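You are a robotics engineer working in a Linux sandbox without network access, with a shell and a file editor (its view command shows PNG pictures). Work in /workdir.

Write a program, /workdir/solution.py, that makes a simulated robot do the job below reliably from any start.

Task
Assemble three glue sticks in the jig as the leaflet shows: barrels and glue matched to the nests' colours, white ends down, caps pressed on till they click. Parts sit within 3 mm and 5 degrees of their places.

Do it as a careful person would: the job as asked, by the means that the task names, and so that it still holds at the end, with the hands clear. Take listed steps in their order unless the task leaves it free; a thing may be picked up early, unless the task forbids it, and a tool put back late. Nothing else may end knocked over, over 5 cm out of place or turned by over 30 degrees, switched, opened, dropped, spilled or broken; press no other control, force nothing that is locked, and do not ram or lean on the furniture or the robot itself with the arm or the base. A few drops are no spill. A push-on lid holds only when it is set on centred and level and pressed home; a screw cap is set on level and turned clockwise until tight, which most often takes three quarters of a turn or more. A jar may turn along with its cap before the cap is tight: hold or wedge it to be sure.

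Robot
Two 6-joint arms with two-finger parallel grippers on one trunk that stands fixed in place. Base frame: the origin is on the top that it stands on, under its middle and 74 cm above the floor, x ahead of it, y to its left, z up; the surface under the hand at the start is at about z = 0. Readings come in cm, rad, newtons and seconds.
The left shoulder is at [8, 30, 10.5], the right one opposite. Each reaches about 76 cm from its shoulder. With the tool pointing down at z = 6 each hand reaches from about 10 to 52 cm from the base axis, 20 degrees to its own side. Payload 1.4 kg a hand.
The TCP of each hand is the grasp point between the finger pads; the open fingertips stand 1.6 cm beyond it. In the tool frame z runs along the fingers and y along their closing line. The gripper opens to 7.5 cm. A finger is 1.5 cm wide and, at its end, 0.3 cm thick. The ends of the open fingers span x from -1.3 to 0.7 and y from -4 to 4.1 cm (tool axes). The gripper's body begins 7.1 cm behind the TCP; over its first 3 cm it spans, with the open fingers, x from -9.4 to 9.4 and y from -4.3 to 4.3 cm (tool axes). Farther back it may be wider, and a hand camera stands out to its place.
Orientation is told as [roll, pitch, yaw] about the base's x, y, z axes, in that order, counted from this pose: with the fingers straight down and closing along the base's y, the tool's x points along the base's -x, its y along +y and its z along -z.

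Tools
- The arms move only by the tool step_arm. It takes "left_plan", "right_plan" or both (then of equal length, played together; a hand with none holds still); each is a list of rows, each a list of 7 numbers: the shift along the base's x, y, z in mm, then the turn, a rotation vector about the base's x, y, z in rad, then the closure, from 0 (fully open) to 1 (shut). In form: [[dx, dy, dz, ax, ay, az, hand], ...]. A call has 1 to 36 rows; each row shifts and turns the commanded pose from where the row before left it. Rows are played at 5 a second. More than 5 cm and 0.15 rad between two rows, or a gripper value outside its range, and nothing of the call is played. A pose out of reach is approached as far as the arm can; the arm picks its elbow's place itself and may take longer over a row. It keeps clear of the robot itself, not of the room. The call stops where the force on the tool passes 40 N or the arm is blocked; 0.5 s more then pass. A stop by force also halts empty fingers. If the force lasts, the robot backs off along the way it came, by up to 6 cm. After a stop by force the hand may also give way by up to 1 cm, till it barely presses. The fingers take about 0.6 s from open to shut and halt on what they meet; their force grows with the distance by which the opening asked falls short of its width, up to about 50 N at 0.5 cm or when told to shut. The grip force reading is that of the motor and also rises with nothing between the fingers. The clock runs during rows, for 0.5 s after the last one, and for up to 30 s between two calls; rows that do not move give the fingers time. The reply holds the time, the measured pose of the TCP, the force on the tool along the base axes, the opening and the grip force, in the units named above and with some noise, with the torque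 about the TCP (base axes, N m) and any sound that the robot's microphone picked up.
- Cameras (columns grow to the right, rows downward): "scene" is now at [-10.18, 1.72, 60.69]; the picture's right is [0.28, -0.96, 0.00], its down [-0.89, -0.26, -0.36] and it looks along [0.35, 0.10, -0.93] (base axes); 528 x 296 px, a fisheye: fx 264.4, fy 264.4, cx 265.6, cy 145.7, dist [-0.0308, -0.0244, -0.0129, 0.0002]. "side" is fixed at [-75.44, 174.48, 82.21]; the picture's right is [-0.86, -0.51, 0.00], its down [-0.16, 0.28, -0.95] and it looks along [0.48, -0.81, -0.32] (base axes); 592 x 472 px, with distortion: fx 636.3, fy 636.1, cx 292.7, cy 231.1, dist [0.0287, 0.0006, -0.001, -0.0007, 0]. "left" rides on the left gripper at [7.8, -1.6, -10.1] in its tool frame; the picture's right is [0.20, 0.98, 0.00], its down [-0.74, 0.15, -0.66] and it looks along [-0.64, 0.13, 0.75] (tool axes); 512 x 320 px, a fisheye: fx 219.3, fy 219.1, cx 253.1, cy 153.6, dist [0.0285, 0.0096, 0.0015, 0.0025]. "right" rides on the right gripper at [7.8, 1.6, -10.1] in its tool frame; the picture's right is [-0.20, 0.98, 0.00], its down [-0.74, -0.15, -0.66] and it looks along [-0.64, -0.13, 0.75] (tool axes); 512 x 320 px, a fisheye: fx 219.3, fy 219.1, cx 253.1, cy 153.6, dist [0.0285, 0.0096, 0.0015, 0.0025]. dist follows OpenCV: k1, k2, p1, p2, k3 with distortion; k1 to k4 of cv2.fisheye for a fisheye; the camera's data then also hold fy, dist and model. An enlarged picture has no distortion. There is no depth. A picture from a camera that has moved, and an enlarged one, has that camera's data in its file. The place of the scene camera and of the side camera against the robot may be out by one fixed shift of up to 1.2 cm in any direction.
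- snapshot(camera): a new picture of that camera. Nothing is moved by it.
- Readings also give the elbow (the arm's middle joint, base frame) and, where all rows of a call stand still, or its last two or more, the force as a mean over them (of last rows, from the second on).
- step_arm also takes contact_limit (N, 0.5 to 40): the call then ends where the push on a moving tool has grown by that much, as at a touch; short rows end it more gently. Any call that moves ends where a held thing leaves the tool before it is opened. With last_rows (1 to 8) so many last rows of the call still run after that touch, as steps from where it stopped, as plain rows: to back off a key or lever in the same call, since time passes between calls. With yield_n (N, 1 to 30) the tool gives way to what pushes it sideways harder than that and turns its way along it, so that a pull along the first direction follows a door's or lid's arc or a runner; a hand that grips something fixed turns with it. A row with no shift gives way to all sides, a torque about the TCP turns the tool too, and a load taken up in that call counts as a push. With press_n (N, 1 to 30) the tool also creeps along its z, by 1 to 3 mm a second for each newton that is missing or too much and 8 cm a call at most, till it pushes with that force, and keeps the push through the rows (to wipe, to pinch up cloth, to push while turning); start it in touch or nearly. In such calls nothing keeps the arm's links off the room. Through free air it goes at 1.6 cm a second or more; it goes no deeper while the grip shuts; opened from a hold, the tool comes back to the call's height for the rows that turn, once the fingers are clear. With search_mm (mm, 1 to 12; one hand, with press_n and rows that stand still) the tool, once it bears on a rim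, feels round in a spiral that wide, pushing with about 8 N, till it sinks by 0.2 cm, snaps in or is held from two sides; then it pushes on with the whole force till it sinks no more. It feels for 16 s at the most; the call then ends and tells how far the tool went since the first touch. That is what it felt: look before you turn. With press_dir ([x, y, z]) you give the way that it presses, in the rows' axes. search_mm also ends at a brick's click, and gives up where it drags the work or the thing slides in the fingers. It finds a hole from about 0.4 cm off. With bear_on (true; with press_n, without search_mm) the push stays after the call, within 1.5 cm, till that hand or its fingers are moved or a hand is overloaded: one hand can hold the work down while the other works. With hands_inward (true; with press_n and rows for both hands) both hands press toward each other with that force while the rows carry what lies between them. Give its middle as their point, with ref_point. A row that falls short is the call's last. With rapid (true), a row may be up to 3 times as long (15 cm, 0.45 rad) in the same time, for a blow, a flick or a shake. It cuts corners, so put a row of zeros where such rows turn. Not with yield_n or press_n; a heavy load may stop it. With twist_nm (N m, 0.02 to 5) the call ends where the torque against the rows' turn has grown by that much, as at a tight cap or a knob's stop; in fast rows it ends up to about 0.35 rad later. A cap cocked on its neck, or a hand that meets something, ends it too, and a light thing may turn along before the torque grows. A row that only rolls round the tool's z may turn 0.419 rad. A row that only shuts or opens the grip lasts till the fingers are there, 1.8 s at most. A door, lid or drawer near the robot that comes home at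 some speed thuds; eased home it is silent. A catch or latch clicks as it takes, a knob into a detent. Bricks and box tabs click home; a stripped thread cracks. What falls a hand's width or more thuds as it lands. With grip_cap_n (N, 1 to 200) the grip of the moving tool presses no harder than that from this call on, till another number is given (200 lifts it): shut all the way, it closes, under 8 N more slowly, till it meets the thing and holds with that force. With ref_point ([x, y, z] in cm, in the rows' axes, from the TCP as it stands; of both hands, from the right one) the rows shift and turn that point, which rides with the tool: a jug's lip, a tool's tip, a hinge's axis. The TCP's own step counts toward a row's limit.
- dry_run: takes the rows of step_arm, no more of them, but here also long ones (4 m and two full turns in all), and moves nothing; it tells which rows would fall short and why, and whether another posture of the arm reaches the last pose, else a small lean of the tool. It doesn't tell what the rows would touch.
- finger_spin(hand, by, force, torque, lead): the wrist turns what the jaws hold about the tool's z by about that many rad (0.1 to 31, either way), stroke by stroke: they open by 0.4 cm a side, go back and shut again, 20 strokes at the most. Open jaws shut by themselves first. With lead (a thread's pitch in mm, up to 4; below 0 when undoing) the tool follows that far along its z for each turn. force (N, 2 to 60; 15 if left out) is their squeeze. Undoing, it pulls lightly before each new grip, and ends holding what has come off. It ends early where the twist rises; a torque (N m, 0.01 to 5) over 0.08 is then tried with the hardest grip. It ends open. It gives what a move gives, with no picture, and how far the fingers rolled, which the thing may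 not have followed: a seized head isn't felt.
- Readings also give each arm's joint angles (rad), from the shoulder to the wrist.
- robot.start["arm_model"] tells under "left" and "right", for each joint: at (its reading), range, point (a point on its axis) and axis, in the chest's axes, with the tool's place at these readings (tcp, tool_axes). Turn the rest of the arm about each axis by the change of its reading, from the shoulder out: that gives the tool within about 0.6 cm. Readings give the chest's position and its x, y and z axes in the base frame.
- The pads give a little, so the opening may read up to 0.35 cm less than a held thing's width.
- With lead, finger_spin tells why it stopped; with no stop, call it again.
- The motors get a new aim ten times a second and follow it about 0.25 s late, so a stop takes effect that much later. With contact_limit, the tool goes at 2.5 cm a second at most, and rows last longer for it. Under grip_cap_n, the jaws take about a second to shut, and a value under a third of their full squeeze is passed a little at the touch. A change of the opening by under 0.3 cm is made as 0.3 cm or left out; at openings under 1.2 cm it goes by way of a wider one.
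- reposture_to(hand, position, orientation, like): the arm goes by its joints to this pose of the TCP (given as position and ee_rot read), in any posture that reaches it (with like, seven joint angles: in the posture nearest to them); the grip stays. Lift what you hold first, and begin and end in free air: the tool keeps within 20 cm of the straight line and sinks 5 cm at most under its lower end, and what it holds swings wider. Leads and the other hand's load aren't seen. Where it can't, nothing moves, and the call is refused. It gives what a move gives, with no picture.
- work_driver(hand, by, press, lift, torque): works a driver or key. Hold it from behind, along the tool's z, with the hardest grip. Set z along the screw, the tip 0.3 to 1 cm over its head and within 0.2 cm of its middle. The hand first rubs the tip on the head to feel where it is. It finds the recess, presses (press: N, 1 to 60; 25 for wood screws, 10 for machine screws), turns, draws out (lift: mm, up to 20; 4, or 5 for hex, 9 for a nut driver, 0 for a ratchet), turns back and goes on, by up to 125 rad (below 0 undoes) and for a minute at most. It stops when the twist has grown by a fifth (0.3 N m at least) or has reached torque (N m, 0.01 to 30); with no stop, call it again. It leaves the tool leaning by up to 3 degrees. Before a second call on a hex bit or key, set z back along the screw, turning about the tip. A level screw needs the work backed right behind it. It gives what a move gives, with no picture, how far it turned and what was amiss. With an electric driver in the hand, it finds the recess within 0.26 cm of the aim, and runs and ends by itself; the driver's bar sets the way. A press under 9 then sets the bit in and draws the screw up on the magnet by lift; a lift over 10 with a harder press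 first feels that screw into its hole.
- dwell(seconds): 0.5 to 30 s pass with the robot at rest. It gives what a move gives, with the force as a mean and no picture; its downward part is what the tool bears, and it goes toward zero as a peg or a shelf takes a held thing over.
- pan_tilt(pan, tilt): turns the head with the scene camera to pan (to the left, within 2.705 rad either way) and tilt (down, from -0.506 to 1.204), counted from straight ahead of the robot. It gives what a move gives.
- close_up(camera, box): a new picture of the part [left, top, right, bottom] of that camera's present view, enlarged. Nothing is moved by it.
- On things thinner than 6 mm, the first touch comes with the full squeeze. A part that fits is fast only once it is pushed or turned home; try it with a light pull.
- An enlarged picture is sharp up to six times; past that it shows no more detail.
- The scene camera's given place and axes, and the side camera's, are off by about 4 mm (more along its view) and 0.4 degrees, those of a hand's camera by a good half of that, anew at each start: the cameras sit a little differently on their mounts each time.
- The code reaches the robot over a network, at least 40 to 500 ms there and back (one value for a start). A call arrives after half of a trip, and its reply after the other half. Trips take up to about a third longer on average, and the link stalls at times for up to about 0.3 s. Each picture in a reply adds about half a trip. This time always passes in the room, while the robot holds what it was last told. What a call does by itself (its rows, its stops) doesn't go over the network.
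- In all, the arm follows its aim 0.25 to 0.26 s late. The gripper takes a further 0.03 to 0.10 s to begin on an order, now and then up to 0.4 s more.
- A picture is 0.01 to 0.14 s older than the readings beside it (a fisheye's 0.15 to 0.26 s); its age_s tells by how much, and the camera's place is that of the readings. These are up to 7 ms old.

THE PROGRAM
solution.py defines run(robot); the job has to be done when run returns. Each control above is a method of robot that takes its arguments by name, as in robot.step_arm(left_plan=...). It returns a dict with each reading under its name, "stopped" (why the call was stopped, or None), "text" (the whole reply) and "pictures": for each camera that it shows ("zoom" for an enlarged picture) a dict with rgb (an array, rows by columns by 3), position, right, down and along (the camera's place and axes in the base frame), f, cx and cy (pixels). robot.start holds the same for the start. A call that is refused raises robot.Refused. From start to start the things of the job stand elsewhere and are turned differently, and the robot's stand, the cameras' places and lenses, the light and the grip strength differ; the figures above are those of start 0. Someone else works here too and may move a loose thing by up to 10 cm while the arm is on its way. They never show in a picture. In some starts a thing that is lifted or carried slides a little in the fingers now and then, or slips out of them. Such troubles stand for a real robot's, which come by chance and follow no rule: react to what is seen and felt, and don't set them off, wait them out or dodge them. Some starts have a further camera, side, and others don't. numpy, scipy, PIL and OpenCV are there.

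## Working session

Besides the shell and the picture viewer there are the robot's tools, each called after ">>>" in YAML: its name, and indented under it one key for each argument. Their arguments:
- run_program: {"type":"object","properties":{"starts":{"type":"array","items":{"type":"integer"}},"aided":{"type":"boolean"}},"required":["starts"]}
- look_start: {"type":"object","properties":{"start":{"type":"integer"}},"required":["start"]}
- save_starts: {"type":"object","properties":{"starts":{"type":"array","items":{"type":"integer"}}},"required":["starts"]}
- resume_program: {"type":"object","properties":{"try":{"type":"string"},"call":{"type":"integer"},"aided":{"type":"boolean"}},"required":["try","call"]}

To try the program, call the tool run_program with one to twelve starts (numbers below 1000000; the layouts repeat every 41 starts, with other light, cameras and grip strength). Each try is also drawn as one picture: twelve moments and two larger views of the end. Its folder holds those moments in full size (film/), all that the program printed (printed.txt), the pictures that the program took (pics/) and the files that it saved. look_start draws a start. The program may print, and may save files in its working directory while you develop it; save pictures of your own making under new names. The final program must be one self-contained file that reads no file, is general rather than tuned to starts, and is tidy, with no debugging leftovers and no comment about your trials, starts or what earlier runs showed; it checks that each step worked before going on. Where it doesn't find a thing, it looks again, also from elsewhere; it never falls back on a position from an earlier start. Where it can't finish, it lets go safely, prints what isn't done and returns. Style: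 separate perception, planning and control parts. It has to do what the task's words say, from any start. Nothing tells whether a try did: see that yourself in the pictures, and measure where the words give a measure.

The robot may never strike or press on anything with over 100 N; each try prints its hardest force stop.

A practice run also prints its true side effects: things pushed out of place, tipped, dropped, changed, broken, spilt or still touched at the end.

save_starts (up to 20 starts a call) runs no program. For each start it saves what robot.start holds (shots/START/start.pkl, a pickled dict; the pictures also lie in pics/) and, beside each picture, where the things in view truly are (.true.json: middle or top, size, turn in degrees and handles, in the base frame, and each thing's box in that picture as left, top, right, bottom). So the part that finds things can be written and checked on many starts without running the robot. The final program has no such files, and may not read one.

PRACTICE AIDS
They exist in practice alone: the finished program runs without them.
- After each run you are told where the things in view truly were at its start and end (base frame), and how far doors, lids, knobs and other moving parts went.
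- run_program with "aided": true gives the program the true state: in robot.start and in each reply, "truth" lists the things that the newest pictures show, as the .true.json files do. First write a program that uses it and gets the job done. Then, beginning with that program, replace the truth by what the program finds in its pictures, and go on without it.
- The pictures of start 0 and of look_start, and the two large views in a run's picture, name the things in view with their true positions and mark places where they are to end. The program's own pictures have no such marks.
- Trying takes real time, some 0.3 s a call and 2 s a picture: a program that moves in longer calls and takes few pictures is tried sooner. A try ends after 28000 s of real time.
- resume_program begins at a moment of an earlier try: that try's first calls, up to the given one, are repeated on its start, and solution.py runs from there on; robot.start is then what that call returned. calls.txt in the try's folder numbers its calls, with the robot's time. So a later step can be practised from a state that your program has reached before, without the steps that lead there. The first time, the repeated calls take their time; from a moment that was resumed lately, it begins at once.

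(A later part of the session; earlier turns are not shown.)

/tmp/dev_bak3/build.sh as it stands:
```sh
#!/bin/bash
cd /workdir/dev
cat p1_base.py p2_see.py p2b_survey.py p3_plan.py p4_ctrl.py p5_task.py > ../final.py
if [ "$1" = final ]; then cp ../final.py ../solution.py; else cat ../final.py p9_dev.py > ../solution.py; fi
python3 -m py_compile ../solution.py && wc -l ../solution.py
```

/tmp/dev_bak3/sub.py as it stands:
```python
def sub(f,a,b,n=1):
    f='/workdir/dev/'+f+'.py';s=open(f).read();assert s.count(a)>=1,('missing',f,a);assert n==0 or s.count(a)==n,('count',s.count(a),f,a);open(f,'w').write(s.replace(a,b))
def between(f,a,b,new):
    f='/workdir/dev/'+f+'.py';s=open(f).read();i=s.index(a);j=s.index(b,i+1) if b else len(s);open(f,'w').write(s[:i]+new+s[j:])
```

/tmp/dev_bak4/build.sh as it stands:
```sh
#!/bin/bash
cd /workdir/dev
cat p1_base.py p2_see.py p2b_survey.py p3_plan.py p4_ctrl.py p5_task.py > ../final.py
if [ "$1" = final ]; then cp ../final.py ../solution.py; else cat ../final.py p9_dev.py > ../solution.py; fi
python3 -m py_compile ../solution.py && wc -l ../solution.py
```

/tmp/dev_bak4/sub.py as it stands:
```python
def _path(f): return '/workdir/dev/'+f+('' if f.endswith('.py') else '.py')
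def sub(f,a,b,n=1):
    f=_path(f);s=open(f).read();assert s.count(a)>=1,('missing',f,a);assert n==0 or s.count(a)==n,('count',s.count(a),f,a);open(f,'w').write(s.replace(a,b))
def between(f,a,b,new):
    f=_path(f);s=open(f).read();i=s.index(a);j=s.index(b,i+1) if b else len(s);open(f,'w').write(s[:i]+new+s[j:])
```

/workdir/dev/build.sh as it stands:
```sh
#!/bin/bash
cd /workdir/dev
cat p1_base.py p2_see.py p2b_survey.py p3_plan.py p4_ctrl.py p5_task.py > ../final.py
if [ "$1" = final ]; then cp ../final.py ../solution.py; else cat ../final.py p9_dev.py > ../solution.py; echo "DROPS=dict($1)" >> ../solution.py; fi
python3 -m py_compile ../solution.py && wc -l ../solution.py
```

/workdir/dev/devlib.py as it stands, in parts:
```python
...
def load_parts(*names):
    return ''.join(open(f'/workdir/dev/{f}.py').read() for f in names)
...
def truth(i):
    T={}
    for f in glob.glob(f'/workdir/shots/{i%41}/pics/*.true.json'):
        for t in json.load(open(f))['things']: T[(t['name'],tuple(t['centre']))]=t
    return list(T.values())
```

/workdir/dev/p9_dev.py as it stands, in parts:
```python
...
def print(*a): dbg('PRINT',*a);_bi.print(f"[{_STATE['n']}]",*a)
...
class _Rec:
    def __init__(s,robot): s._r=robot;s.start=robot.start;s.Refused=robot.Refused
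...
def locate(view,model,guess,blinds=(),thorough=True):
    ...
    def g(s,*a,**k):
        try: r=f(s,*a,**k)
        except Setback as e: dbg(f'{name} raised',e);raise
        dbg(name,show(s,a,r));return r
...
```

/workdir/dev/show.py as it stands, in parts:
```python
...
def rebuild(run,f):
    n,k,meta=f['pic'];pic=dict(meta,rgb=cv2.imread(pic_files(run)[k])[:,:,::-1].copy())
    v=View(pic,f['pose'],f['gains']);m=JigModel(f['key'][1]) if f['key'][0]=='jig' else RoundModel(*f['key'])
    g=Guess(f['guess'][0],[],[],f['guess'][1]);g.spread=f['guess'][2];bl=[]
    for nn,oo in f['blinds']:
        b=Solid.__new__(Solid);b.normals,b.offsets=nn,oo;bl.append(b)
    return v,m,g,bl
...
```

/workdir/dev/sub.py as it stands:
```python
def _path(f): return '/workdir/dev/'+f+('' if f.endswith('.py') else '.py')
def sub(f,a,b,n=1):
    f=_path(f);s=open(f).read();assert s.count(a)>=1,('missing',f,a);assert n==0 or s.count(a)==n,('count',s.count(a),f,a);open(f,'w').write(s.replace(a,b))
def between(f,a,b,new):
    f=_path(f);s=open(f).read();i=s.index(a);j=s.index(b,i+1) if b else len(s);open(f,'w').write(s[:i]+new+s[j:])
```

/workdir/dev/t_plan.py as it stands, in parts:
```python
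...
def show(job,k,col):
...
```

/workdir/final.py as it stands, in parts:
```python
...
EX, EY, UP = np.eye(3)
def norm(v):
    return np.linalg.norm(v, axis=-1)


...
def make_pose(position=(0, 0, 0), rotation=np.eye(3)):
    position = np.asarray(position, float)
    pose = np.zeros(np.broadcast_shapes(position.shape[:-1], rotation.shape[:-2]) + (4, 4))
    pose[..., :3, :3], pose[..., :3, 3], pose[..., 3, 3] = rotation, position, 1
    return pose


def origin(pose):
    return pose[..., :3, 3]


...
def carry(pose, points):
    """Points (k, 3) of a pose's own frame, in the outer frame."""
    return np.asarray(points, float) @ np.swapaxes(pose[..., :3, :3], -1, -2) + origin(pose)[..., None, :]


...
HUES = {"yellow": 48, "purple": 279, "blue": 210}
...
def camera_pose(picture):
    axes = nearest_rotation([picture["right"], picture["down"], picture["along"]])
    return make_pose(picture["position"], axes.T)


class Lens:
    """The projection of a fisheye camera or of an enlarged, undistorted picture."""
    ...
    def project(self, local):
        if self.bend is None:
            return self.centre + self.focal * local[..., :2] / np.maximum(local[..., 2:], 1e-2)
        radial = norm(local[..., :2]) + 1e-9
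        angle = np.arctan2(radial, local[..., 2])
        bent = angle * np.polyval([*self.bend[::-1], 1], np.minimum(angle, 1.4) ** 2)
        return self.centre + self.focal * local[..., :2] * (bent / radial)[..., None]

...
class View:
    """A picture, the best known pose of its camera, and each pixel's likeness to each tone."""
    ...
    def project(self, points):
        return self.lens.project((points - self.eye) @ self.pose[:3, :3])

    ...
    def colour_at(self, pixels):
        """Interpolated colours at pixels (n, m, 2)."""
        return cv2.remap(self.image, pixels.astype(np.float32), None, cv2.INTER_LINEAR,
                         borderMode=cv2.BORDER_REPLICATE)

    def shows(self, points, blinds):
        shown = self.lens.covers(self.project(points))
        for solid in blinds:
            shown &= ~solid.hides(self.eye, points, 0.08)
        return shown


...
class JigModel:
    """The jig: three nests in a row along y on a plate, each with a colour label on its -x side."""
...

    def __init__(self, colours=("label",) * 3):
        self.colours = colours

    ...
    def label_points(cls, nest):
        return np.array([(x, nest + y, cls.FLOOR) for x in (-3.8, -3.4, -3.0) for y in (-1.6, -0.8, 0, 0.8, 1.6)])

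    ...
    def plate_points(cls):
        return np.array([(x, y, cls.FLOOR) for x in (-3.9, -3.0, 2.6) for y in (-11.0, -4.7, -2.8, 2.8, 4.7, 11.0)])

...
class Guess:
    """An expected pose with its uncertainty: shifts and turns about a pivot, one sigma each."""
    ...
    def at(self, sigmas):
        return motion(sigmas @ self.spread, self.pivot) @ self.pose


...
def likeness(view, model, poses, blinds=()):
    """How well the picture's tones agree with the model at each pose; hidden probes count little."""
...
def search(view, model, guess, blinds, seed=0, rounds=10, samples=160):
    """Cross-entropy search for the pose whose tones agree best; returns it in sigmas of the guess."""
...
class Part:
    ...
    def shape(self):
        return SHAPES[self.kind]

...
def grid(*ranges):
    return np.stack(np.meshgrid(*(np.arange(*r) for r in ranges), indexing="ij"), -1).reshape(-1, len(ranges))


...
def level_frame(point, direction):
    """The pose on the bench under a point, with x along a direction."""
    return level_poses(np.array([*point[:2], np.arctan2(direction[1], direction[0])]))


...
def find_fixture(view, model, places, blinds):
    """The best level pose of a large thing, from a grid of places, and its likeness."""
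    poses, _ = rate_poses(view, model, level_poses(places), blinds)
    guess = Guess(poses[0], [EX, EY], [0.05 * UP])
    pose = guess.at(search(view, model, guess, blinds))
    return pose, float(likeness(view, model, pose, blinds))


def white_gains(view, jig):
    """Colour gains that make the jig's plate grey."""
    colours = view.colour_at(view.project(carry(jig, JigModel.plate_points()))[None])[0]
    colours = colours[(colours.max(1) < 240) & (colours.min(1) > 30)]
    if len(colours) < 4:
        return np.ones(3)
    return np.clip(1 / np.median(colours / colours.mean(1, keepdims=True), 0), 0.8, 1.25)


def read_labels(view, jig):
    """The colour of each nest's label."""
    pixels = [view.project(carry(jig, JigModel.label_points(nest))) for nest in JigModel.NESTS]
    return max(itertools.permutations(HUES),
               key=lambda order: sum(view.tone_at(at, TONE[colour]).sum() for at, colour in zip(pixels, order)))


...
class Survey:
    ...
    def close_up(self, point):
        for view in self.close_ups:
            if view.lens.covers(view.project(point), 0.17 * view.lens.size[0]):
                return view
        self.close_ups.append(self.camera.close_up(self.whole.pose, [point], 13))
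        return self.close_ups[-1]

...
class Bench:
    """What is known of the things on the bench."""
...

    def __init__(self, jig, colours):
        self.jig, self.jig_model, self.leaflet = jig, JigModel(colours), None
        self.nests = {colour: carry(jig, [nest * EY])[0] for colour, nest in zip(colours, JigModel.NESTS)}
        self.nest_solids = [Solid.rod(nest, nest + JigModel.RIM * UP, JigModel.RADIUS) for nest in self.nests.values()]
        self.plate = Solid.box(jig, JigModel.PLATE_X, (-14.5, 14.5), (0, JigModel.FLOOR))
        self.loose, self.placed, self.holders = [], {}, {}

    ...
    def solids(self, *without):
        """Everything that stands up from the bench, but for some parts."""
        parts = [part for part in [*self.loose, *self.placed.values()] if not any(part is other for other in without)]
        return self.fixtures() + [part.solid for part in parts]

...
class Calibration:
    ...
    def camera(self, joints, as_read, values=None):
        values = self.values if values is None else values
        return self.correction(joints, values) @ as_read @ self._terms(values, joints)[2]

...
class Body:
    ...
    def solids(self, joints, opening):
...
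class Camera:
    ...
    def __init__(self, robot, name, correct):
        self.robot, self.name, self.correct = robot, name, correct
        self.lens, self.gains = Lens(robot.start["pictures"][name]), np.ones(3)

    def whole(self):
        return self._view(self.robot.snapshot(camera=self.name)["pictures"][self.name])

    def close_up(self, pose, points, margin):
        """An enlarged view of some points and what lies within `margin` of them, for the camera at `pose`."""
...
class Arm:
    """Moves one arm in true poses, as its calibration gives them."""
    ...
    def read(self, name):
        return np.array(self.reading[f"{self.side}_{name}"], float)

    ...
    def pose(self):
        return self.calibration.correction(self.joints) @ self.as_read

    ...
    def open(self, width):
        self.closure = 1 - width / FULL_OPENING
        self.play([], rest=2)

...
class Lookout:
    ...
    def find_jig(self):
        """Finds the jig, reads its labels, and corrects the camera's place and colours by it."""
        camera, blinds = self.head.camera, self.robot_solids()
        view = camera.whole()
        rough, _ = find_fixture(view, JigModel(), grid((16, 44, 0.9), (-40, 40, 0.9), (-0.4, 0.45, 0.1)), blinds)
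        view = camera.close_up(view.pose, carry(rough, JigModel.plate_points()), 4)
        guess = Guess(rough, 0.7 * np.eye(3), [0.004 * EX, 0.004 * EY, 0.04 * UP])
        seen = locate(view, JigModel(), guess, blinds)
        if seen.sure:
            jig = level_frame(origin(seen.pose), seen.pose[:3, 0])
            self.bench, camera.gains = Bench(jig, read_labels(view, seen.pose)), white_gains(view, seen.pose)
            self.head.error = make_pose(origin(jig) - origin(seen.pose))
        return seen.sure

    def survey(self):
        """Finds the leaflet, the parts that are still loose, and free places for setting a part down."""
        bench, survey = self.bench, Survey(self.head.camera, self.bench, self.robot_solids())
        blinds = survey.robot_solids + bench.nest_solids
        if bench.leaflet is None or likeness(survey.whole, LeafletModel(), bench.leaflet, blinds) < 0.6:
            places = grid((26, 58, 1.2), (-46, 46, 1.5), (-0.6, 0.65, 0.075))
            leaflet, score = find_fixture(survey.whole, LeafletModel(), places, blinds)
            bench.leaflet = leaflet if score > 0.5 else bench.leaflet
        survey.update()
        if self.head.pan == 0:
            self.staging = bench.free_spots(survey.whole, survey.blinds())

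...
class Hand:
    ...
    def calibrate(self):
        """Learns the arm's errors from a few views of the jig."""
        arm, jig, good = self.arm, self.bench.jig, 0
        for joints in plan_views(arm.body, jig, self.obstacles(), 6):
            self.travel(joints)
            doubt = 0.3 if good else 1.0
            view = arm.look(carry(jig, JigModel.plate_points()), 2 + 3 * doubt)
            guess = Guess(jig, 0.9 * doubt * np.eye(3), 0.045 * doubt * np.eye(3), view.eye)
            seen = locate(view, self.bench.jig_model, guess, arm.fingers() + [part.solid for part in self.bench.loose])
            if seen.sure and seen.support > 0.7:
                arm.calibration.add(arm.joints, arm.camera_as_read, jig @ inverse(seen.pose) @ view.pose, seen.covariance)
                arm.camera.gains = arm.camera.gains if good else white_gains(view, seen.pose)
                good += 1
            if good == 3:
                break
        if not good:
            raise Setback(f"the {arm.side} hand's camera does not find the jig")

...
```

>>> run_program:
  starts: [3,10,23,20]
  aided: true

```text
start 3: the program ran to its end; ended at 1104 s after 836 calls; force stops 0; side effects: none; picture: runs/017_start3/film.png
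truly, at the start (base frame, cm): yellow stick barrel middle [28.9, 42.5, 2.6], turned -90.0 degrees; yellow glue core middle [14.4, -4.8, 4.8], turned -115.0 degrees; purple stick barrel middle [28.9, 55.5, 2.6], turned -90.0 degrees; purple glue core middle [11.9, -10.2, 4.8], turned -115.0 degrees; blue stick barrel middle [28.9, 49.0, 2.6], turned -90.0 degrees; blue glue core middle [17.0, 0.7, 4.8], turned -115.0 degrees; jumbo stick cap middle [33.0, -1.3, 1.9], turned -100.0 degrees; jumbo stick cap middle [31.9, -7.2, 1.9], turned -100.0 degrees; jumbo stick cap middle [30.9, -13.1, 1.9], turned -100.0 degrees; leaflet middle [54.8, 22.0, 13.3], turned -87.0 degrees; stick cap tray middle [31.9, -7.2, 0.6], turned -100.0 degrees; glue core tray middle [14.4, -4.8, 0.6], turned -115.0 degrees
truly, at the end (base frame, cm): yellow stick barrel middle [28.0, 27.5, 6.4], turned -129.0 degrees; yellow glue core middle [28.1, 27.5, 7.8], turned -42.0 degrees; purple stick barrel middle [27.9, 20.0, 6.4], turned -151.0 degrees; purple glue core middle [28.0, 20.0, 7.8], turned -24.0 degrees; blue stick barrel middle [28.0, 12.5, 6.4], turned -98.0 degrees; blue glue core middle [28.0, 12.5, 7.8], turned -63.0 degrees; jumbo stick cap middle [28.0, 12.5, 11.5], turned -100.0 degrees; jumbo stick cap middle [33.6, -26.8, 1.5], turned 167.0 degrees; jumbo stick cap middle [27.9, 20.0, 11.5], turned -90.0 degrees
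[258] Setback: the left arm was stopped on its way: dropped on purpose
[320] Setback: the left arm was stopped on its way: dropped on purpose
[410] Setback: the right arm was stopped on its way: dropped on purpose
[547] Setback: the cap does not go in
[567] Setback: the cap is not where it was
[581] Setback: the fingers do not get hold of the cap
[681] Setback: the cap cannot be brought there with this grip
[817] Setback: the cap does not go in
[836] Not done: the cap of the yellow stick.

start 10: the program ran to its end; ended at 880 s after 641 calls; force stops 0; side effects: none; picture: runs/017_start10/film.png
truly, at the start (base frame, cm): yellow stick barrel middle [28.9, 32.5, 2.6], turned -90.0 degrees; yellow glue core middle [20.0, -13.0, 4.8], turned -125.0 degrees; purple stick barrel middle [28.9, 45.5, 2.6], turned -90.0 degrees; purple glue core middle [16.6, -17.9, 4.8], turned -125.0 degrees; blue stick barrel middle [28.9, 39.0, 2.6], turned -90.0 degrees; blue glue core middle [23.5, -8.0, 4.8], turned -125.0 degrees; jumbo stick cap middle [36.0, -3.0, 1.9], turned -89.0 degrees; jumbo stick cap middle [36.1, -9.0, 1.9], turned -89.0 degrees; jumbo stick cap middle [36.2, -15.0, 1.9], turned -89.0 degrees; leaflet middle [54.9, 15.4, 13.3], turned -97.0 degrees; stick cap tray middle [36.1, -9.0, 0.6], turned -89.0 degrees; glue core tray middle [20.0, -13.0, 0.6], turned -125.0 degrees
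truly, at the end (base frame, cm): yellow stick barrel middle [28.0, 17.5, 6.4], turned -156.0 degrees; yellow glue core middle [28.0, 17.5, 7.8], turned -75.0 degrees; purple stick barrel middle [27.9, 10.0, 6.4], turned -119.0 degrees; purple glue core middle [28.0, 10.0, 7.8], turned -71.0 degrees; blue stick barrel middle [28.0, 2.5, 6.4], turned -142.0 degrees; jumbo stick cap middle [27.9, 10.0, 11.5], turned -119.0 degrees; jumbo stick cap middle [45.4, 31.5, 1.8], turned 46.0 degrees; jumbo stick cap middle [28.0, 2.5, 11.5], turned -78.0 degrees
[284] Setback: the left arm was stopped on its way: dropped on purpose
[347] Setback: the right arm was stopped on its way: dropped on purpose
[374] Setback: the cap is not where it was
[396] Setback: the cap is not where it was
[418] Setback: the cap is not where it was
[442] Setback: the cap is not where it was
[464] Setback: the cap is not where it was
[487] Setback: the cap is not where it was
[568] Setback: the cap is not where it was
[590] Setback: the cap is not where it was
[611] Setback: the cap is not where it was
[633] Setback: the cap is not where it was
[641] Not done: the cap of the yellow stick.

start 23: the program ran to its end; ended at 23 s after 12 calls; force stops 0; side effects: none; picture: runs/017_start23/film.png
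truly, at the start (base frame, cm): yellow stick barrel middle [28.9, 22.5, 2.6], turned -90.0 degrees; yellow glue core middle [22.0, -29.9, 4.8], turned -113.0 degrees; purple stick barrel middle [28.9, 35.5, 2.6], turned -90.0 degrees; purple glue core middle [19.6, -35.4, 4.8], turned -113.0 degrees; blue stick barrel middle [28.9, 29.0, 2.6], turned -90.0 degrees; blue glue core middle [24.4, -24.4, 4.8], turned -113.0 degrees; jumbo stick cap middle [35.9, -15.9, 1.9], turned -81.0 degrees; jumbo stick cap middle [36.8, -21.8, 1.9], turned -81.0 degrees; jumbo stick cap middle [37.7, -27.7, 1.9], turned -81.0 degrees; stick cap tray middle [36.8, -21.8, 0.6], turned -81.0 degrees; glue core tray middle [22.0, -29.9, 0.6], turned -113.0 degrees; leaflet middle [56.3, -0.7, 13.3], turned -96.0 degrees
truly, at the end (base frame, cm): yellow stick barrel middle [28.9, 22.5, 2.6], turned -90.0 degrees; yellow glue core middle [22.0, -29.9, 4.8], turned -113.0 degrees; purple stick barrel middle [28.9, 35.5, 2.6], turned -90.0 degrees; purple glue core middle [19.6, -35.4, 4.8], turned -113.0 degrees; blue stick barrel middle [28.9, 29.0, 2.6], turned -90.0 degrees; blue glue core middle [24.4, -24.4, 4.8], turned -113.0 degrees; jumbo stick cap middle [35.9, -15.9, 1.9], turned -81.0 degrees; jumbo stick cap middle [36.8, -21.8, 1.9], turned -81.0 degrees; jumbo stick cap middle [37.7, -27.7, 1.9], turned -81.0 degrees
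[11] Cannot go on: the jig is not found
[12] Not done: the barrel of the yellow stick, the core of the yellow stick, the cap of the yellow stick, the barrel of the purple stick, the core of the purple stick, the cap of the purple stick, the barrel of the blue stick, the core of the blue stick, the cap of the blue stick.

start 20: the program ran to its end; ended at 2219 s after 2076 calls; force stops 0; side effects: none; picture: runs/017_start20/film.png
truly, at the start (base frame, cm): yellow stick barrel middle [28.9, 2.5, 2.6], turned -90.0 degrees; yellow glue core middle [16.7, -49.7, 4.8], turned -84.0 degrees; purple stick barrel middle [28.9, 15.5, 2.6], turned -90.0 degrees; purple glue core middle [17.3, -55.6, 4.8], turned -84.0 degrees; blue stick barrel middle [28.9, 9.0, 2.6], turned -90.0 degrees; blue glue core middle [16.0, -43.7, 4.8], turned -84.0 degrees; jumbo stick cap middle [33.3, -44.3, 1.9], turned -72.0 degrees; jumbo stick cap middle [35.2, -50.0, 1.9], turned -72.0 degrees; jumbo stick cap middle [37.0, -55.7, 1.9], turned -72.0 degrees; glue core tray middle [16.7, -49.7, 0.6], turned -84.0 degrees; stick cap tray middle [35.2, -50.0, 0.6], turned -72.0 degrees; leaflet middle [52.7, -12.4, 13.3], turned -99.0 degrees
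truly, at the end (base frame, cm): yellow stick barrel middle [28.1, -12.5, 6.4], turned -147.0 degrees; yellow glue core middle [28.1, -12.5, 7.8], turned 34.0 degrees; purple stick barrel middle [28.0, -20.0, 6.4], turned -153.0 degrees; purple glue core middle [28.1, -19.9, 7.8], turned 26.0 degrees; blue stick barrel middle [28.0, -27.5, 6.4], turned -149.0 degrees; blue glue core middle [28.0, -27.5, 7.8], turned -3.0 degrees; jumbo stick cap middle [36.6, -16.7, 1.8], turned 69.0 degrees; jumbo stick cap middle [11.5, 2.5, 1.5], turned -20.0 degrees; jumbo stick cap middle [28.0, -27.5, 11.5], turned -32.0 degrees
[307] Setback: the right arm was stopped on its way: dropped on purpose
[375] Setback: the right arm was stopped on its way: dropped on purpose
[419] Setback: the place for the cap is not seen
[584] Setback: the cap does not go in
[730] Setback: the cap does not go in
[885] Setback: the cap does not go in
[1017] Setback: the cap does not go in
[1127] Setback: the cap does not go in
[1264] Setback: the cap does not go in
[1301] Setback: no hand can bring the cap to the jig
[1456] Setback: the cap does not go in
[1623] Setback: the cap does not go in
[1778] Setback: the cap does not go in
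[1904] Setback: the cap does not go in
[2058] Setback: the cap does not go in
[2076] Not done: the cap of the yellow stick, the cap of the purple stick.
```

```bash
cd /workdir; cut -c1-200 runs/017_start23/out.txt; ls runs/017_start23/pics; python3 - <<'EOF'
import cv2,glob,numpy as np
fs=sorted(glob.glob('/workdir/runs/017_start23/pics/*.png'));print(fs)
fs=[f for f in fs if not f.split('/')[-1].startswith('000')][:4]
ims=[cv2.imread(f) for f in fs];ims=[cv2.resize(i,None,fx=360/i.shape[0],fy=360/i.shape[0]) for i in ims]
cv2.imwrite('/workdir/view/m.png',np.hstack(ims[:2]))
EOF
```

```text
[   5    10]   NO find_jig jig  like 0.64 sup 0.35 n 210 d [ 0.02 -0.23 -0.53] 2.2deg
[   5    10] find_jig (np.False_, None, None, None, array([1., 1., 1.]), array([0., 0., 0.]))
[   8    15]   NO find_jig jig  like 0.63 sup 0.38 n 228 d [-0.19 -0.17 -0.34] 0.3deg
[   8    15] find_jig (np.False_, None, None, None, array([1., 1., 1.]), array([0., 0., 0.]))
[  11    19]   NO find_jig jig  like 0.63 sup 0.34 n 203 d [-0.01 -0.09 -0.61] 2.7deg
[  11    19] find_jig (np.False_, None, None, None, array([1., 1., 1.]), array([0., 0., 0.]))
[  11    19] PRINT Cannot go on: the jig is not found
[  12    23] PRINT Not done: the barrel of the yellow stick, the core of the yellow stick, the cap of the yellow stick, the barrel of the purple stick, the core of the purple stick, the cap of the pur
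000_left.json
000_left.png
000_right.json
000_right.png
000_scene.json
000_scene.png
000_side.json
000_side.png
005_scene.json
005_scene.png
006_zoom.json
006_zoom.png
008_scene.json
008_scene.png
009_zoom.json
009_zoom.png
011_scene.json
011_scene.png
012_zoom.json
012_zoom.png
['/workdir/runs/017_start23/pics/000_left.png', '/workdir/runs/017_start23/pics/000_right.png', '/workdir/runs/017_start23/pics/000_scene.png', '/workdir/runs/017_start23/pics/000_side.png', '/workdir/runs/017_start23/pics/005_scene.png', '/workdir/runs/017_start23/pics/006_zoom.png', '/workdir/runs/017_start23/pics/008_scene.png', '/workdir/runs/017_start23/pics/009_zoom.png', '/workdir/runs/017_start23/pics/011_scene.png', '/workdir/runs/017_start23/pics/012_zoom.png']
```

View /workdir/view/m.png

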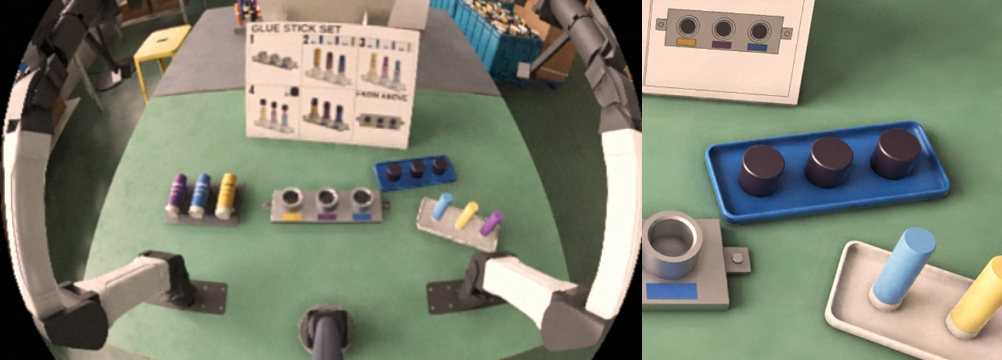

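>>> save_starts:
  starts: [1000,1001,1002,1003,1004,1005,1006,1007,1008,1009,1010,1011,1012,1013,1014,1015,1016,1017,1018,1019]

```text
shots/1000: start.pkl, pics/000_scene.true.json, pics/000_right.true.json, pics/000_left.true.json, pics/000_side.true.json
shots/1001: start.pkl, pics/000_scene.true.json, pics/000_right.true.json, pics/000_left.true.json, pics/000_side.true.json
shots/1002: start.pkl, pics/000_scene.true.json, pics/000_right.true.json, pics/000_left.true.json, pics/000_side.true.json
shots/1003: start.pkl, pics/000_scene.true.json, pics/000_right.true.json, pics/000_left.true.json, pics/000_side.true.json
shots/1004: start.pkl, pics/000_scene.true.json, pics/000_right.true.json, pics/000_left.true.json, pics/000_side.true.json
shots/1005: start.pkl, pics/000_scene.true.json, pics/000_right.true.json, pics/000_left.true.json, pics/000_side.true.json
shots/1006: start.pkl, pics/000_scene.true.json, pics/000_right.true.json, pics/000_left.true.json, pics/000_side.true.json
shots/1007: start.pkl, pics/000_scene.true.json, pics/000_right.true.json, pics/000_left.true.json, pics/000_side.true.json
shots/1008: start.pkl, pics/000_scene.true.json, pics/000_right.true.json, pics/000_left.true.json, pics/000_side.true.json
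shots/1009: start.pkl, pics/000_scene.true.json, pics/000_right.true.json, pics/000_left.true.json, pics/000_side.true.json
shots/1010: start.pkl, pics/000_scene.true.json, pics/000_right.true.json, pics/000_left.true.json, pics/000_side.true.json
shots/1011: start.pkl, pics/000_scene.true.json, pics/000_right.true.json, pics/000_left.true.json, pics/000_side.true.json
shots/1012: start.pkl, pics/000_scene.true.json, pics/000_right.true.json, pics/000_left.true.json, pics/000_side.true.json
shots/1013: start.pkl, pics/000_scene.true.json, pics/000_right.true.json, pics/000_left.true.json, pics/000_side.true.json
shots/1014: start.pkl, pics/000_scene.true.json, pics/000_right.true.json, pics/000_left.true.json, pics/000_side.true.json
shots/1015: start.pkl, pics/000_scene.true.json, pics/000_right.true.json, pics/000_left.true.json, pics/000_side.true.json
shots/1016: start.pkl, pics/000_scene.true.json, pics/000_right.true.json, pics/000_left.true.json, pics/000_side.true.json
shots/1017: start.pkl, pics/000_scene.true.json, pics/000_right.true.json, pics/000_left.true.json, pics/000_side.true.json
shots/1018: start.pkl, pics/000_scene.true.json, pics/000_right.true.json, pics/000_left.true.json, pics/000_side.true.json
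shots/1019: start.pkl, pics/000_scene.true.json, pics/000_right.true.json, pics/000_left.true.json, pics/000_side.true.json
```

>>> save_starts:
  starts: [1020,1021,1022,1023,1024,1025,1026,1027,1028,1029,1030,1031,1032,1033,1034,1035,1036,1037,1038,1039]

```text
shots/1020: start.pkl, pics/000_scene.true.json, pics/000_right.true.json, pics/000_left.true.json, pics/000_side.true.json
shots/1021: start.pkl, pics/000_scene.true.json, pics/000_right.true.json, pics/000_left.true.json, pics/000_side.true.json
shots/1022: start.pkl, pics/000_scene.true.json, pics/000_right.true.json, pics/000_left.true.json, pics/000_side.true.json
shots/1023: start.pkl, pics/000_scene.true.json, pics/000_right.true.json, pics/000_left.true.json, pics/000_side.true.json
shots/1024: start.pkl, pics/000_scene.true.json, pics/000_right.true.json, pics/000_left.true.json, pics/000_side.true.json
shots/1025: start.pkl, pics/000_scene.true.json, pics/000_right.true.json, pics/000_left.true.json, pics/000_side.true.json
shots/1026: start.pkl, pics/000_scene.true.json, pics/000_right.true.json, pics/000_left.true.json, pics/000_side.true.json
shots/1027: start.pkl, pics/000_scene.true.json, pics/000_right.true.json, pics/000_left.true.json, pics/000_side.true.json
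shots/1028: start.pkl, pics/000_scene.true.json, pics/000_right.true.json, pics/000_left.true.json, pics/000_side.true.json
shots/1029: start.pkl, pics/000_scene.true.json, pics/000_right.true.json, pics/000_left.true.json, pics/000_side.true.json
shots/1030: start.pkl, pics/000_scene.true.json, pics/000_right.true.json, pics/000_left.true.json, pics/000_side.true.json
shots/1031: start.pkl, pics/000_scene.true.json, pics/000_right.true.json, pics/000_left.true.json, pics/000_side.true.json
shots/1032: start.pkl, pics/000_scene.true.json, pics/000_right.true.json, pics/000_left.true.json, pics/000_side.true.json
shots/1033: start.pkl, pics/000_scene.true.json, pics/000_right.true.json, pics/000_left.true.json, pics/000_side.true.json
shots/1034: start.pkl, pics/000_scene.true.json, pics/000_right.true.json, pics/000_left.true.json, pics/000_side.true.json
shots/1035: start.pkl, pics/000_scene.true.json, pics/000_right.true.json, pics/000_left.true.json, pics/000_side.true.json
shots/1036: start.pkl, pics/000_scene.true.json, pics/000_right.true.json, pics/000_left.true.json, pics/000_side.true.json
shots/1037: start.pkl, pics/000_scene.true.json, pics/000_right.true.json, pics/000_left.true.json, pics/000_side.true.json
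shots/1038: start.pkl, pics/000_scene.true.json, pics/000_right.true.json, pics/000_left.true.json, pics/000_side.true.json
shots/1039: start.pkl, pics/000_scene.true.json, pics/000_right.true.json, pics/000_left.true.json, pics/000_side.true.json
```

>>> save_starts:
  starts: [1040,1041,1042,1043,1044,1045,1046,1047,1048,1049,1050,1051,1052,1053,1054,1055,1056,1057,1058,1059]

```text
shots/1040: start.pkl, pics/000_scene.true.json, pics/000_right.true.json, pics/000_left.true.json, pics/000_side.true.json
shots/1041: start.pkl, pics/000_scene.true.json, pics/000_right.true.json, pics/000_left.true.json, pics/000_side.true.json
shots/1042: start.pkl, pics/000_scene.true.json, pics/000_right.true.json, pics/000_left.true.json, pics/000_side.true.json
shots/1043: start.pkl, pics/000_scene.true.json, pics/000_right.true.json, pics/000_left.true.json, pics/000_side.true.json
shots/1044: start.pkl, pics/000_scene.true.json, pics/000_right.true.json, pics/000_left.true.json, pics/000_side.true.json
shots/1045: start.pkl, pics/000_scene.true.json, pics/000_right.true.json, pics/000_left.true.json, pics/000_side.true.json
shots/1046: start.pkl, pics/000_scene.true.json, pics/000_right.true.json, pics/000_left.true.json, pics/000_side.true.json
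shots/1047: start.pkl, pics/000_scene.true.json, pics/000_right.true.json, pics/000_left.true.json, pics/000_side.true.json
shots/1048: start.pkl, pics/000_scene.true.json, pics/000_right.true.json, pics/000_left.true.json, pics/000_side.true.json
shots/1049: start.pkl, pics/000_scene.true.json, pics/000_right.true.json, pics/000_left.true.json, pics/000_side.true.json
shots/1050: start.pkl, pics/000_scene.true.json, pics/000_right.true.json, pics/000_left.true.json, pics/000_side.true.json
shots/1051: start.pkl, pics/000_scene.true.json, pics/000_right.true.json, pics/000_left.true.json, pics/000_side.true.json
shots/1052: start.pkl, pics/000_scene.true.json, pics/000_right.true.json, pics/000_left.true.json, pics/000_side.true.json
shots/1053: start.pkl, pics/000_scene.true.json, pics/000_right.true.json, pics/000_left.true.json, pics/000_side.true.json
shots/1054: start.pkl, pics/000_scene.true.json, pics/000_right.true.json, pics/000_left.true.json, pics/000_side.true.json
shots/1055: start.pkl, pics/000_scene.true.json, pics/000_right.true.json, pics/000_left.true.json, pics/000_side.true.json
shots/1056: start.pkl, pics/000_scene.true.json, pics/000_right.true.json, pics/000_left.true.json, pics/000_side.true.json
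shots/1057: start.pkl, pics/000_scene.true.json, pics/000_right.true.json, pics/000_left.true.json, pics/000_side.true.json
shots/1058: start.pkl, pics/000_scene.true.json, pics/000_right.true.json, pics/000_left.true.json, pics/000_side.true.json
shots/1059: start.pkl, pics/000_scene.true.json, pics/000_right.true.json, pics/000_left.true.json, pics/000_side.true.json
```

```bash
cd /workdir; cat dev/t_survey.py; grep -h "\] find_jig\|\] calibrate" runs/01[3-7]*/out.txt | grep -o "find_jig.*\|calibrate.*" | sed 's/.*array(\[\([^]]*\)\], dtype=float32).*/\1/' | tr '\n' '|' | cut -c1-1500
```

```text
exec(open('/workdir/dev/ds.py').read())
exec(load_parts('p4_ctrl'))
class R: pass
def robot_blinds(D):
    r=R();r.start=dict(D['start'],pictures=D['cams']);out=[Bench.POLE_FOOT]
    for s in('left','right'):
        a=Arm(r,s);a.reading=D['read'][s];out+=a.solids()
    return out
class Cam:
    def __init__(s,V,raw): s.V=V;s.raw=raw;s.n=0
    def whole(s): return s.V[0]
    def close_up(s,pose,pts,m):
        s.n+=1;p=np.array(pts[0]);z=[v for v in s.V[1:] if v.lens.covers(v.project(p),90)]
        if z: return min(z,key=lambda v:norm(v.project(p)-264))
        # upsample the raw picture into a pinhole view
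        v=s.V[0];f=1100.;loc=carry(inverse(v.pose),[p])[0];c=264-f*loc[:2]/loc[2];g=np.stack(np.meshgrid(np.arange(528),np.arange(528)),-1)
        px=v.lens.project(np.concatenate([(g-c)/f,np.ones((528,528,1))],-1));im=cv2.remap(np.asarray(s.raw['rgb']),px.astype('f4'),None,cv2.INTER_CUBIC)
        return View(dict(rgb=im,f=f,cx=c[0],cy=c[1]),v.pose,s.gains)
_loc=locate;LOG=[]
def locate(v,m,g,b=(),e=5):
    S=_loc(v,m,g,b,e);LOG.append((m,S));return S
for i in map(int,sys.argv[1:]):
    D=ds(i);P=prep(i);parts=true_parts(D['truth']);yj=[p for p in parts if str(p)=='blue barrel'][0].centre[1]-29
    off=origin(P['jig'])-[28,yj,0];bench=Bench(P['jig'],P['colours']);LOG.clear()
    V=[View(p,P['err']@camera_pose(p),P['gains']) for p in D['pics']];bl=robot_blinds(D);cam=Cam(V,D['pics'][0]);cam.gains=P['gains']
    lf,sc=find_fixture(V[0],LeafletModel(),grid((26, 58, 1.2), (-46, 46, 1.5), (-0.6, 0.65, 0.075)),bl+bench.nest_solids);bench.leaflet=lf
    t=time.time();sv=Survey(cam,bench,bl);sv.update();row=[]
    for p in bench.loose:
        d=min(norm(q.centre+off-p.centre) for q in parts if str(p)==str(q));S=[S for m,S in LOG if S.pose is p.pose][0]
        nearby = make_pose(grid((-0.3, 0.4, 0.3), (-0.3, 0.4, 0.3), (0, 1))) @ p.pose
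        row.append(f'{str(p)[0]}{p.kind[:2]}{"U" if p.upright else "L"} d{d:.1f} m{S.merit:.2f} r{likeness(V[0],p.model,nearby,sv.blinds(p)).max():.2f}')
    wrong=[]
    for m,S in LOG:
        c=origin(S.pose)+m.shape.length/2*axis_of(S.pose);up=abs(axis_of(S.pose)[2])>.9
        if S.sure and not any(q.shape is m.shape and norm(q.centre+off-c)<1.2 and q.upright==up for q in parts): wrong.append(f'{m.shape.length}{"U" if up else "L"}:{S.merit:.2f}')
    print(i,f'leaflet {sc:.2f} {time.time()-t:.0f}s zooms {cam.n} fits {len(LOG)} missing',bench.missing(),'wrong',*wrong);print('    ',' | '.join(row),flush=True)
1.02, 1.  , 0.98|1.04, 0.99, 0.98|1.03, 1.  , 0.97|1.1 , 0.98, 0.93|1.03, 0.99, 0.98|1.03, 0.99, 0.98|0.98, 0.99, 1.03|0.99, 0.99, 1.03|0.95, 1.  , 1.06|0.98, 0.98, 1.04|0.99, 0.98, 1.03|0.96, 0.99, 1.05|1.01, 0.99, 0.99|0.99, 1.  , 1.01|1., 1., 1.|0.98, 0.98, 1.03|0.98, 0.98, 1.03|0.98, 0.99, 1.03|1., 1., 1.|1.01, 0.99, 1.  |1.  , 0.99, 1.01|1.01, 0.98, 1.  |0.95, 1.  , 1.05|0.98, 1.  , 1.02|1.  , 0.99, 1.01|0.98, 0.98, 1.04|0.99, 0.98, 1.03|0.97, 0.97, 1.06|1.03, 0.97, 1.  |0.99, 0.97, 1.04|1.  , 0.99, 1.01|1.02, 0.98, 1.  |1.03, 0.98, 0.99|1.  , 1.  , 1.01|1.01, 0.99, 1.  |0.99, 0.99, 1.02|1.  , 0.99, 1.01|1.02, 0.98, 0.99|0.98, 0.99, 1.03|0.98, 0.99, 1.03|1.  , 0.99, 1.01|0.96, 0.99, 1.05|1.  , 0.99, 1.02|0.99, 1.  , 1.02|1.  , 0.99, 1.  |0.97, 0.97, 1.06|1.03, 0.97, 1.  |0.99, 0.97, 1.04|find_jig (np.False_, None, None, None, array([1., 1., 1.]), array([0., 0., 0.]))|find_jig (np.False_, None, None, None, array([1., 1., 1.]), array([0., 0., 0.]))|find_jig (np.False_, None, None, None, array([1., 1., 1.]), array([0., 0., 0.]))|0.97, 0.99, 1.05|0.95, 0.99, 1.07|0.96, 0.98, 1.06|
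```

```bash
cd /workdir; cat > dev/t_rough.py <<'EOF'
exec(open('/workdir/dev/devlib.py').read());exec(load_parts('p1_base','p2_see','p2b_survey','p3_plan','p4_ctrl'))
np.set_printoptions(precision=2,suppress=True,linewidth=200)
class R: pass
def grey_gains(picture):
    rgb=cv2.blur(np.asarray(picture['rgb'],np.float32),(5,5)).reshape(-1,3);rgb=rgb[(rgb.max(1)<245)&(rgb.min(1)>60)]
    chroma=rgb/rgb.mean(1,keepdims=True);c=np.ones(3)
    for r in (0.2,0.12,0.08,0.06):
        m=(norm(chroma-c)<r)&(chroma[:,1]<1.04)
        if m.sum()>200: c=np.median(chroma[m],0)
    return 1/c
for i in map(int,sys.argv[1:]):
    r=R();r.start=s=pickle.load(open(f'/workdir/shots/{i}/start.pkl','rb'));T=truth(i);yj=[t for t in T if t['name']=='blue stick barrel'][0]['centre'][1]-29
    bl=[Bench.POLE_FOOT]+Arm(r,'left').solids()+Arm(r,'right').solids();pic=s['pictures']['scene'];J=make_pose([28,yj,0])
    v=View(pic,camera_pose(pic),np.ones(3));g=Guess(J,[EX,EY],[0.02*UP]);J=g.at(search(v,JigModel(('yellow','purple','blue')),g,bl))
    vis=v.shows(carry(J,np.vstack([JigModel.label_points(n) for n in JigModel.NESTS])),bl).mean()
    pg=white_gains(v,J);gg=grey_gains(pic);o=f'{i:4d} vis {vis:.1f} plate {pg} grey {gg} hands {grey_gains(s["pictures"]["left"])} {grey_gains(s["pictures"]["right"])}'
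    for gains in (np.ones(3),gg):
        v=View(pic,camera_pose(pic),gains);o+=f' true {likeness(v,JigModel(),J,bl):.2f}'
    print(o,flush=True)
EOF
python3 dev/t_rough.py $(seq 0 40) $(seq 1000 1059) > /tmp/a.txt; python3 - <<'EOF'
import re,numpy as np
R=[(l,np.array(re.findall(r'-?\d+\.?\d*',l),float)) for l in open('/tmp/a.txt')]
R=[(l,a) for l,a in R if a[1]>0.7];print(len(R))
A=np.array([a for l,a in R]);print('plate sd',A[:,2:5].std(0).round(3),A[:,2:5].min(0),A[:,2:5].max(0),'grey-plate',(A[:,5:8]-A[:,2:5]).mean(0).round(3),(A[:,5:8]-A[:,2:5]).std(0).round(3))
for l,a in sorted(R,key=lambda r:min(r[1][-2:]))[:14]: print(l,end='')
EOF
```

```text
101
plate sd [0.032 0.01  0.033] [0.91 0.97 0.93] [1.11 1.02 1.1 ] grey-plate [-0.011  0.001  0.011] [0.008 0.005 0.009]
  23 vis 1.0 plate [0.91 1.02 1.09] grey [0.9  1.01 1.11] hands [0.97 0.99 1.04] [0.98 0.99 1.03] true 0.63 true 0.77
1045 vis 1.0 plate [0.94 0.99 1.09] grey [0.94 0.99 1.08] hands [0.93 0.99 1.1 ] [0.91 0.99 1.12] true 0.65 true 0.85
1033 vis 1.0 plate [0.93 0.98 1.1 ] grey [0.93 0.99 1.09] hands [0.97 0.97 1.06] [0.98 0.98 1.06] true 0.66 true 0.82
1054 vis 1.0 plate [0.94 0.99 1.09] grey [0.92 0.99 1.11] hands [0.98 0.99 1.04] [0.95 0.99 1.07] true 0.67 true 0.82
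1030 vis 1.0 plate [0.94 1.   1.07] grey [0.93 1.   1.08] hands [0.96 0.99 1.06] [0.98 0.98 1.04] true 0.68 true 0.88
1032 vis 1.0 plate [0.95 0.98 1.08] grey [0.94 0.98 1.09] hands [0.94 0.98 1.1 ] [0.93 0.98 1.1 ] true 0.71 true 0.97
  25 vis 1.0 plate [0.96 0.99 1.05] grey [0.94 0.99 1.07] hands [0.95 0.99 1.07] [0.95 0.99 1.06] true 0.72 true 0.88
1028 vis 1.0 plate [0.99 0.97 1.04] grey [0.97 0.97 1.06] hands [0.94 0.98 1.1 ] [0.95 0.98 1.09] true 0.77 true 0.91
1014 vis 1.0 plate [0.97 0.98 1.06] grey [0.96 0.98 1.07] hands [0.93 0.98 1.11] [0.95 0.98 1.07] true 0.78 true 0.92
  17 vis 1.0 plate [1.11 0.98 0.93] grey [1.07 0.98 0.96] hands [1.02 0.99 0.99] [1.   0.98 1.01] true 0.79 true 0.94
   3 vis 1.0 plate [0.97 0.99 1.04] grey [0.96 0.98 1.06] hands [0.94 0.98 1.09] [0.95 0.98 1.08] true 0.80 true 0.97
  27 vis 1.0 plate [0.97 0.99 1.04] grey [0.96 0.99 1.05] hands [0.98 0.98 1.04] [0.91 0.99 1.12] true 0.80 true 0.94
  35 vis 1.0 plate [0.97 0.98 1.05] grey [0.96 0.98 1.06] hands [0.98 0.98 1.05] [0.95 0.98 1.07] true 0.81 true 0.88
1038 vis 1.0 plate [0.95 1.01 1.04] grey [0.95 1.01 1.05] hands [0.93 1.   1.09] [0.99 0.99 1.03] true 0.81 true 0.96
```

```bash
cd /workdir; cat > /tmp/p4.py <<'EOF'
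exec(open('/workdir/dev/t_rough.py').read().split('for i in map')[0]);exec(open('/workdir/dev/show.py').read().split("if __name__")[0])
D=[]
for run in sorted(glob.glob('/workdir/runs/01[5-7]*')):
    L=pickle.load(open(run+'/log.pkl','rb'))
    for f in L['fits']:
        if f['who'] in('calibrate','find_jig') and f['result']['support']>0.7:
            v,m,g,bl=rebuild(run,f);D.append(np.r_[f['who']=='find_jig',grey_gains(dict(rgb=v.image))-white_gains(v,f['result']['pose'])])
D=np.array(D);np.set_printoptions(precision=3)
for k in (0,1): d=D[D[:,0]==k,1:];print(k,len(d),d.mean(0),d.std(0),np.abs(d).max(0))
EOF
python3 /tmp/p4.py; cat > /tmp/p5.py <<'EOF'
exec(open('/workdir/dev/t_rough.py').read().split('for i in map')[0])
for i in map(int,sys.argv[1:]):
    r=R();r.start=s=pickle.load(open(f'/workdir/shots/{i}/start.pkl','rb'));T=truth(i);yj=[t for t in T if t['name']=='blue stick barrel'][0]['centre'][1]-29
    bl=[Bench.POLE_FOOT]+Arm(r,'left').solids()+Arm(r,'right').solids();pic=s['pictures']['scene'];t=time.time()
    v=View(pic,camera_pose(pic),grey_gains(pic));res=[find_fixture(v,JigModel(o),grid((16, 44, 0.9), (-40, 40, 0.9), (-0.4, 0.45, 0.1)),bl) for o in itertools.permutations(HUES)]
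    ok=[norm(origin(p)-[28,yj,0])<2 for p,_ in res]
    print(i,f'true {res[0][1]:.2f} {ok[0]} best wrong {max([s for (p,s),k in zip(res,ok) if not k]+[0]):.2f} {time.time()-t:.0f}s',flush=True)
EOF
(python3 /tmp/p5.py 23 1045 1033 1054 1030 0 1 2 > /tmp/a.txt & python3 /tmp/p5.py 1032 25 1028 17 3 1000 1001 1002 >/tmp/b.txt; wait); cat /tmp/a.txt /tmp/b.txt
```

```text
0 78 [-0.012 -0.003  0.015] [0.008 0.004 0.012] [0.032 0.01  0.048]
1 13 [-0.008 -0.002  0.01 ] [0.006 0.003 0.009] [0.024 0.007 0.033]
23 true 0.98 True best wrong 0.67 8s
1045 true 0.95 True best wrong 0.60 7s
1033 true 0.99 True best wrong 0.68 7s
1054 true 0.98 True best wrong 0.82 7s
1030 true 0.99 True best wrong 0.69 7s
0 true 0.98 True best wrong 0.68 7s
1 true 0.96 True best wrong 0.65 8s
2 true 1.00 True best wrong 0.68 8s
1032 true 0.99 True best wrong 0.68 8s
25 true 0.97 True best wrong 0.68 8s
1028 true 0.97 True best wrong 0.74 7s
17 true 0.95 True best wrong 0.68 7s
3 true 0.99 True best wrong 0.86 7s
1000 true 0.98 True best wrong 0.67 7s
1001 true 0.96 True best wrong 0.67 7s
1002 true 0.99 True best wrong 0.68 8s
```

```bash
cd /workdir; cat > /tmp/e.py <<'EOF'
exec(open('/workdir/dev/sub.py').read())
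between('p2b_survey','def white_gains(','def read_labels(','''def white_gains(colours):
    """The gains that take the tint out of the nearly grey ones among some colours."""
    colours = np.reshape(colours, (-1, 3)).astype(float)
    colours = colours[(colours.max(1) < 245) & (colours.min(1) > 45)]
    tints, tint = colours / colours.mean(1, keepdims=True), np.ones(3)
    for reach in (0.2, 0.12, 0.08, 0.06):
        greyish = (norm(tints - tint) < reach) & (tints[:, 1] < 1.04)
        tint = np.median(tints[greyish], 0) if greyish.sum() > 3 else tint
    return 1 / tint


def plate_colours(view, jig):
    return view.colour_at(view.project(carry(jig, JigModel.plate_points()))[None])


def likely_jigs(view, blinds):
    """The best pose of the jig for each order of its labels, the likeliest first."""
    places = grid((16, 44, 0.9), (-40, 40, 0.9), (-0.4, 0.45, 0.1))
    found = [find_fixture(view, JigModel(order), places, blinds) for order in itertools.permutations(HUES)]
    return [pose for pose, _ in sorted(found, key=lambda pair: -pair[1])]


''')
sub('p4_ctrl','''        self.lens, self.gains = Lens(robot.start["pictures"][name]), np.ones(3)
''','''        picture = robot.start["pictures"][name]
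        self.lens, self.gains = Lens(picture), white_gains(picture["rgb"])
''')
between('p5_task','        view = camera.whole()\n        rough','    def survey(','''        whole = camera.whole()
        for rough in likely_jigs(whole, blinds)[:3]:
            view = camera.close_up(whole.pose, carry(rough, JigModel.plate_points()), 4)
            model = JigModel(read_labels(view, rough))
            seen = locate(view, model, Guess(rough, 0.7 * np.eye(3), [0.004 * EX, 0.004 * EY, 0.04 * UP]), blinds)
            if seen.sure and seen.support > 0.6:
                jig = level_frame(origin(seen.pose), seen.pose[:3, 0])
                self.bench, camera.gains = Bench(jig, model), white_gains(plate_colours(view, seen.pose))
                self.head.error = make_pose(origin(jig) - origin(seen.pose))
                return True
        return False

''')
sub('p5_task','arm.camera.gains = arm.camera.gains if good else white_gains(view, seen.pose)','arm.camera.gains = arm.camera.gains if good else white_gains(plate_colours(view, seen.pose))')
sub('p2b_survey','''    def __init__(self, jig, colours):
        self.jig, self.jig_model, self.leaflet = jig, JigModel(colours), None
        self.nests = {colour: carry(jig, [nest * EY])[0] for colour, nest in zip(colours, JigModel.NESTS)}
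''','''    def __init__(self, jig, model):
        self.jig, self.jig_model, self.leaflet = jig, model, None
        self.nests = {colour: carry(jig, [nest * EY])[0] for colour, nest in zip(model.colours, JigModel.NESTS)}
''')
sub('p2_see','def __init__(self, colours=("label",) * 3):','def __init__(self, colours):')
sub('t_plan',"('yellow','purple','blue'))\n    lf","JigModel(('yellow','purple','blue')))\n    lf")
EOF
python3 /tmp/e.py; dev/build.sh cap=3; for r in 3 10 20; do echo == $r; python3 - <<EOF
import pickle
L=pickle.load(open('/workdir/runs/017_start$r/log.pkl','rb'));last=None
for n,name,kw,r,pics in L['calls']:
    if r.get('truth') and name=='snapshot' and kw['camera']=='scene':
        t=[(t['centre'],t['tilt']) for t in r['truth'] if t['name'].endswith('cap') and t['centre'][2]<5]
        t2=[(tuple(round(x) for x in c),round(a/10)) for c,a in t]
        if t2!=last and n>200: print(n,t)
        last=t2
EOF
done
```

```text
1929 ../solution.py
== 3
261 [([33.0, -1.3, 1.9], 0), ([46.3, -5.5, 1.5], 180), ([30.9, -13.1, 1.9], 0)]
308 [([46.3, -5.5, 1.5], 180), ([30.9, -13.1, 1.9], 0)]
323 [([39.1, 6.8, 1.8], 90), ([30.9, -13.1, 1.9], 0)]
375 [([39.1, 6.8, 1.8], 90)]
399 [([21.2, -16.2, 1.8], 90)]
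413 [([33.4, -26.4, 1.5], 180)]
564 [([33.3, -26.6, 1.5], 180)]
696 [([33.4, -26.5, 1.5], 180)]
== 10
336 [([35.9, -3.2, 1.9], 0), ([36.1, -9.0, 1.9], 0)]
350 [([35.9, -3.2, 1.9], 0), ([45.4, 31.5, 1.8], 90)]
552 [([45.4, 31.5, 1.8], 90)]
== 20
312 [([36.6, -16.7, 1.8], 90), ([35.2, -50.0, 1.9], 0), ([37.0, -55.7, 1.9], 0)]
360 [([36.6, -16.7, 1.8], 90), ([35.2, -50.0, 1.9], 0)]
378 [([36.6, -16.7, 1.8], 90), ([51.3, -36.1, 1.5], 180)]
437 [([36.6, -16.7, 1.8], 90), ([16.0, -7.1, 1.5], 180)]
589 [([36.6, -16.7, 1.8], 90), ([19.6, -1.5, 1.5], 180)]
897 [([36.6, -16.7, 1.8], 90), ([19.7, -1.3, 1.5], 180)]
1131 [([36.6, -16.7, 1.8], 90), ([11.4, 2.6, 1.5], 180)]
1639 [([36.6, -16.7, 1.8], 90), ([11.4, 2.3, 1.5], 180)]
1792 [([36.6, -16.7, 1.8], 90), ([11.7, 2.2, 1.5], 180)]
1919 [([36.6, -16.7, 1.8], 90), ([11.4, 3.3, 1.5], 180)]
```

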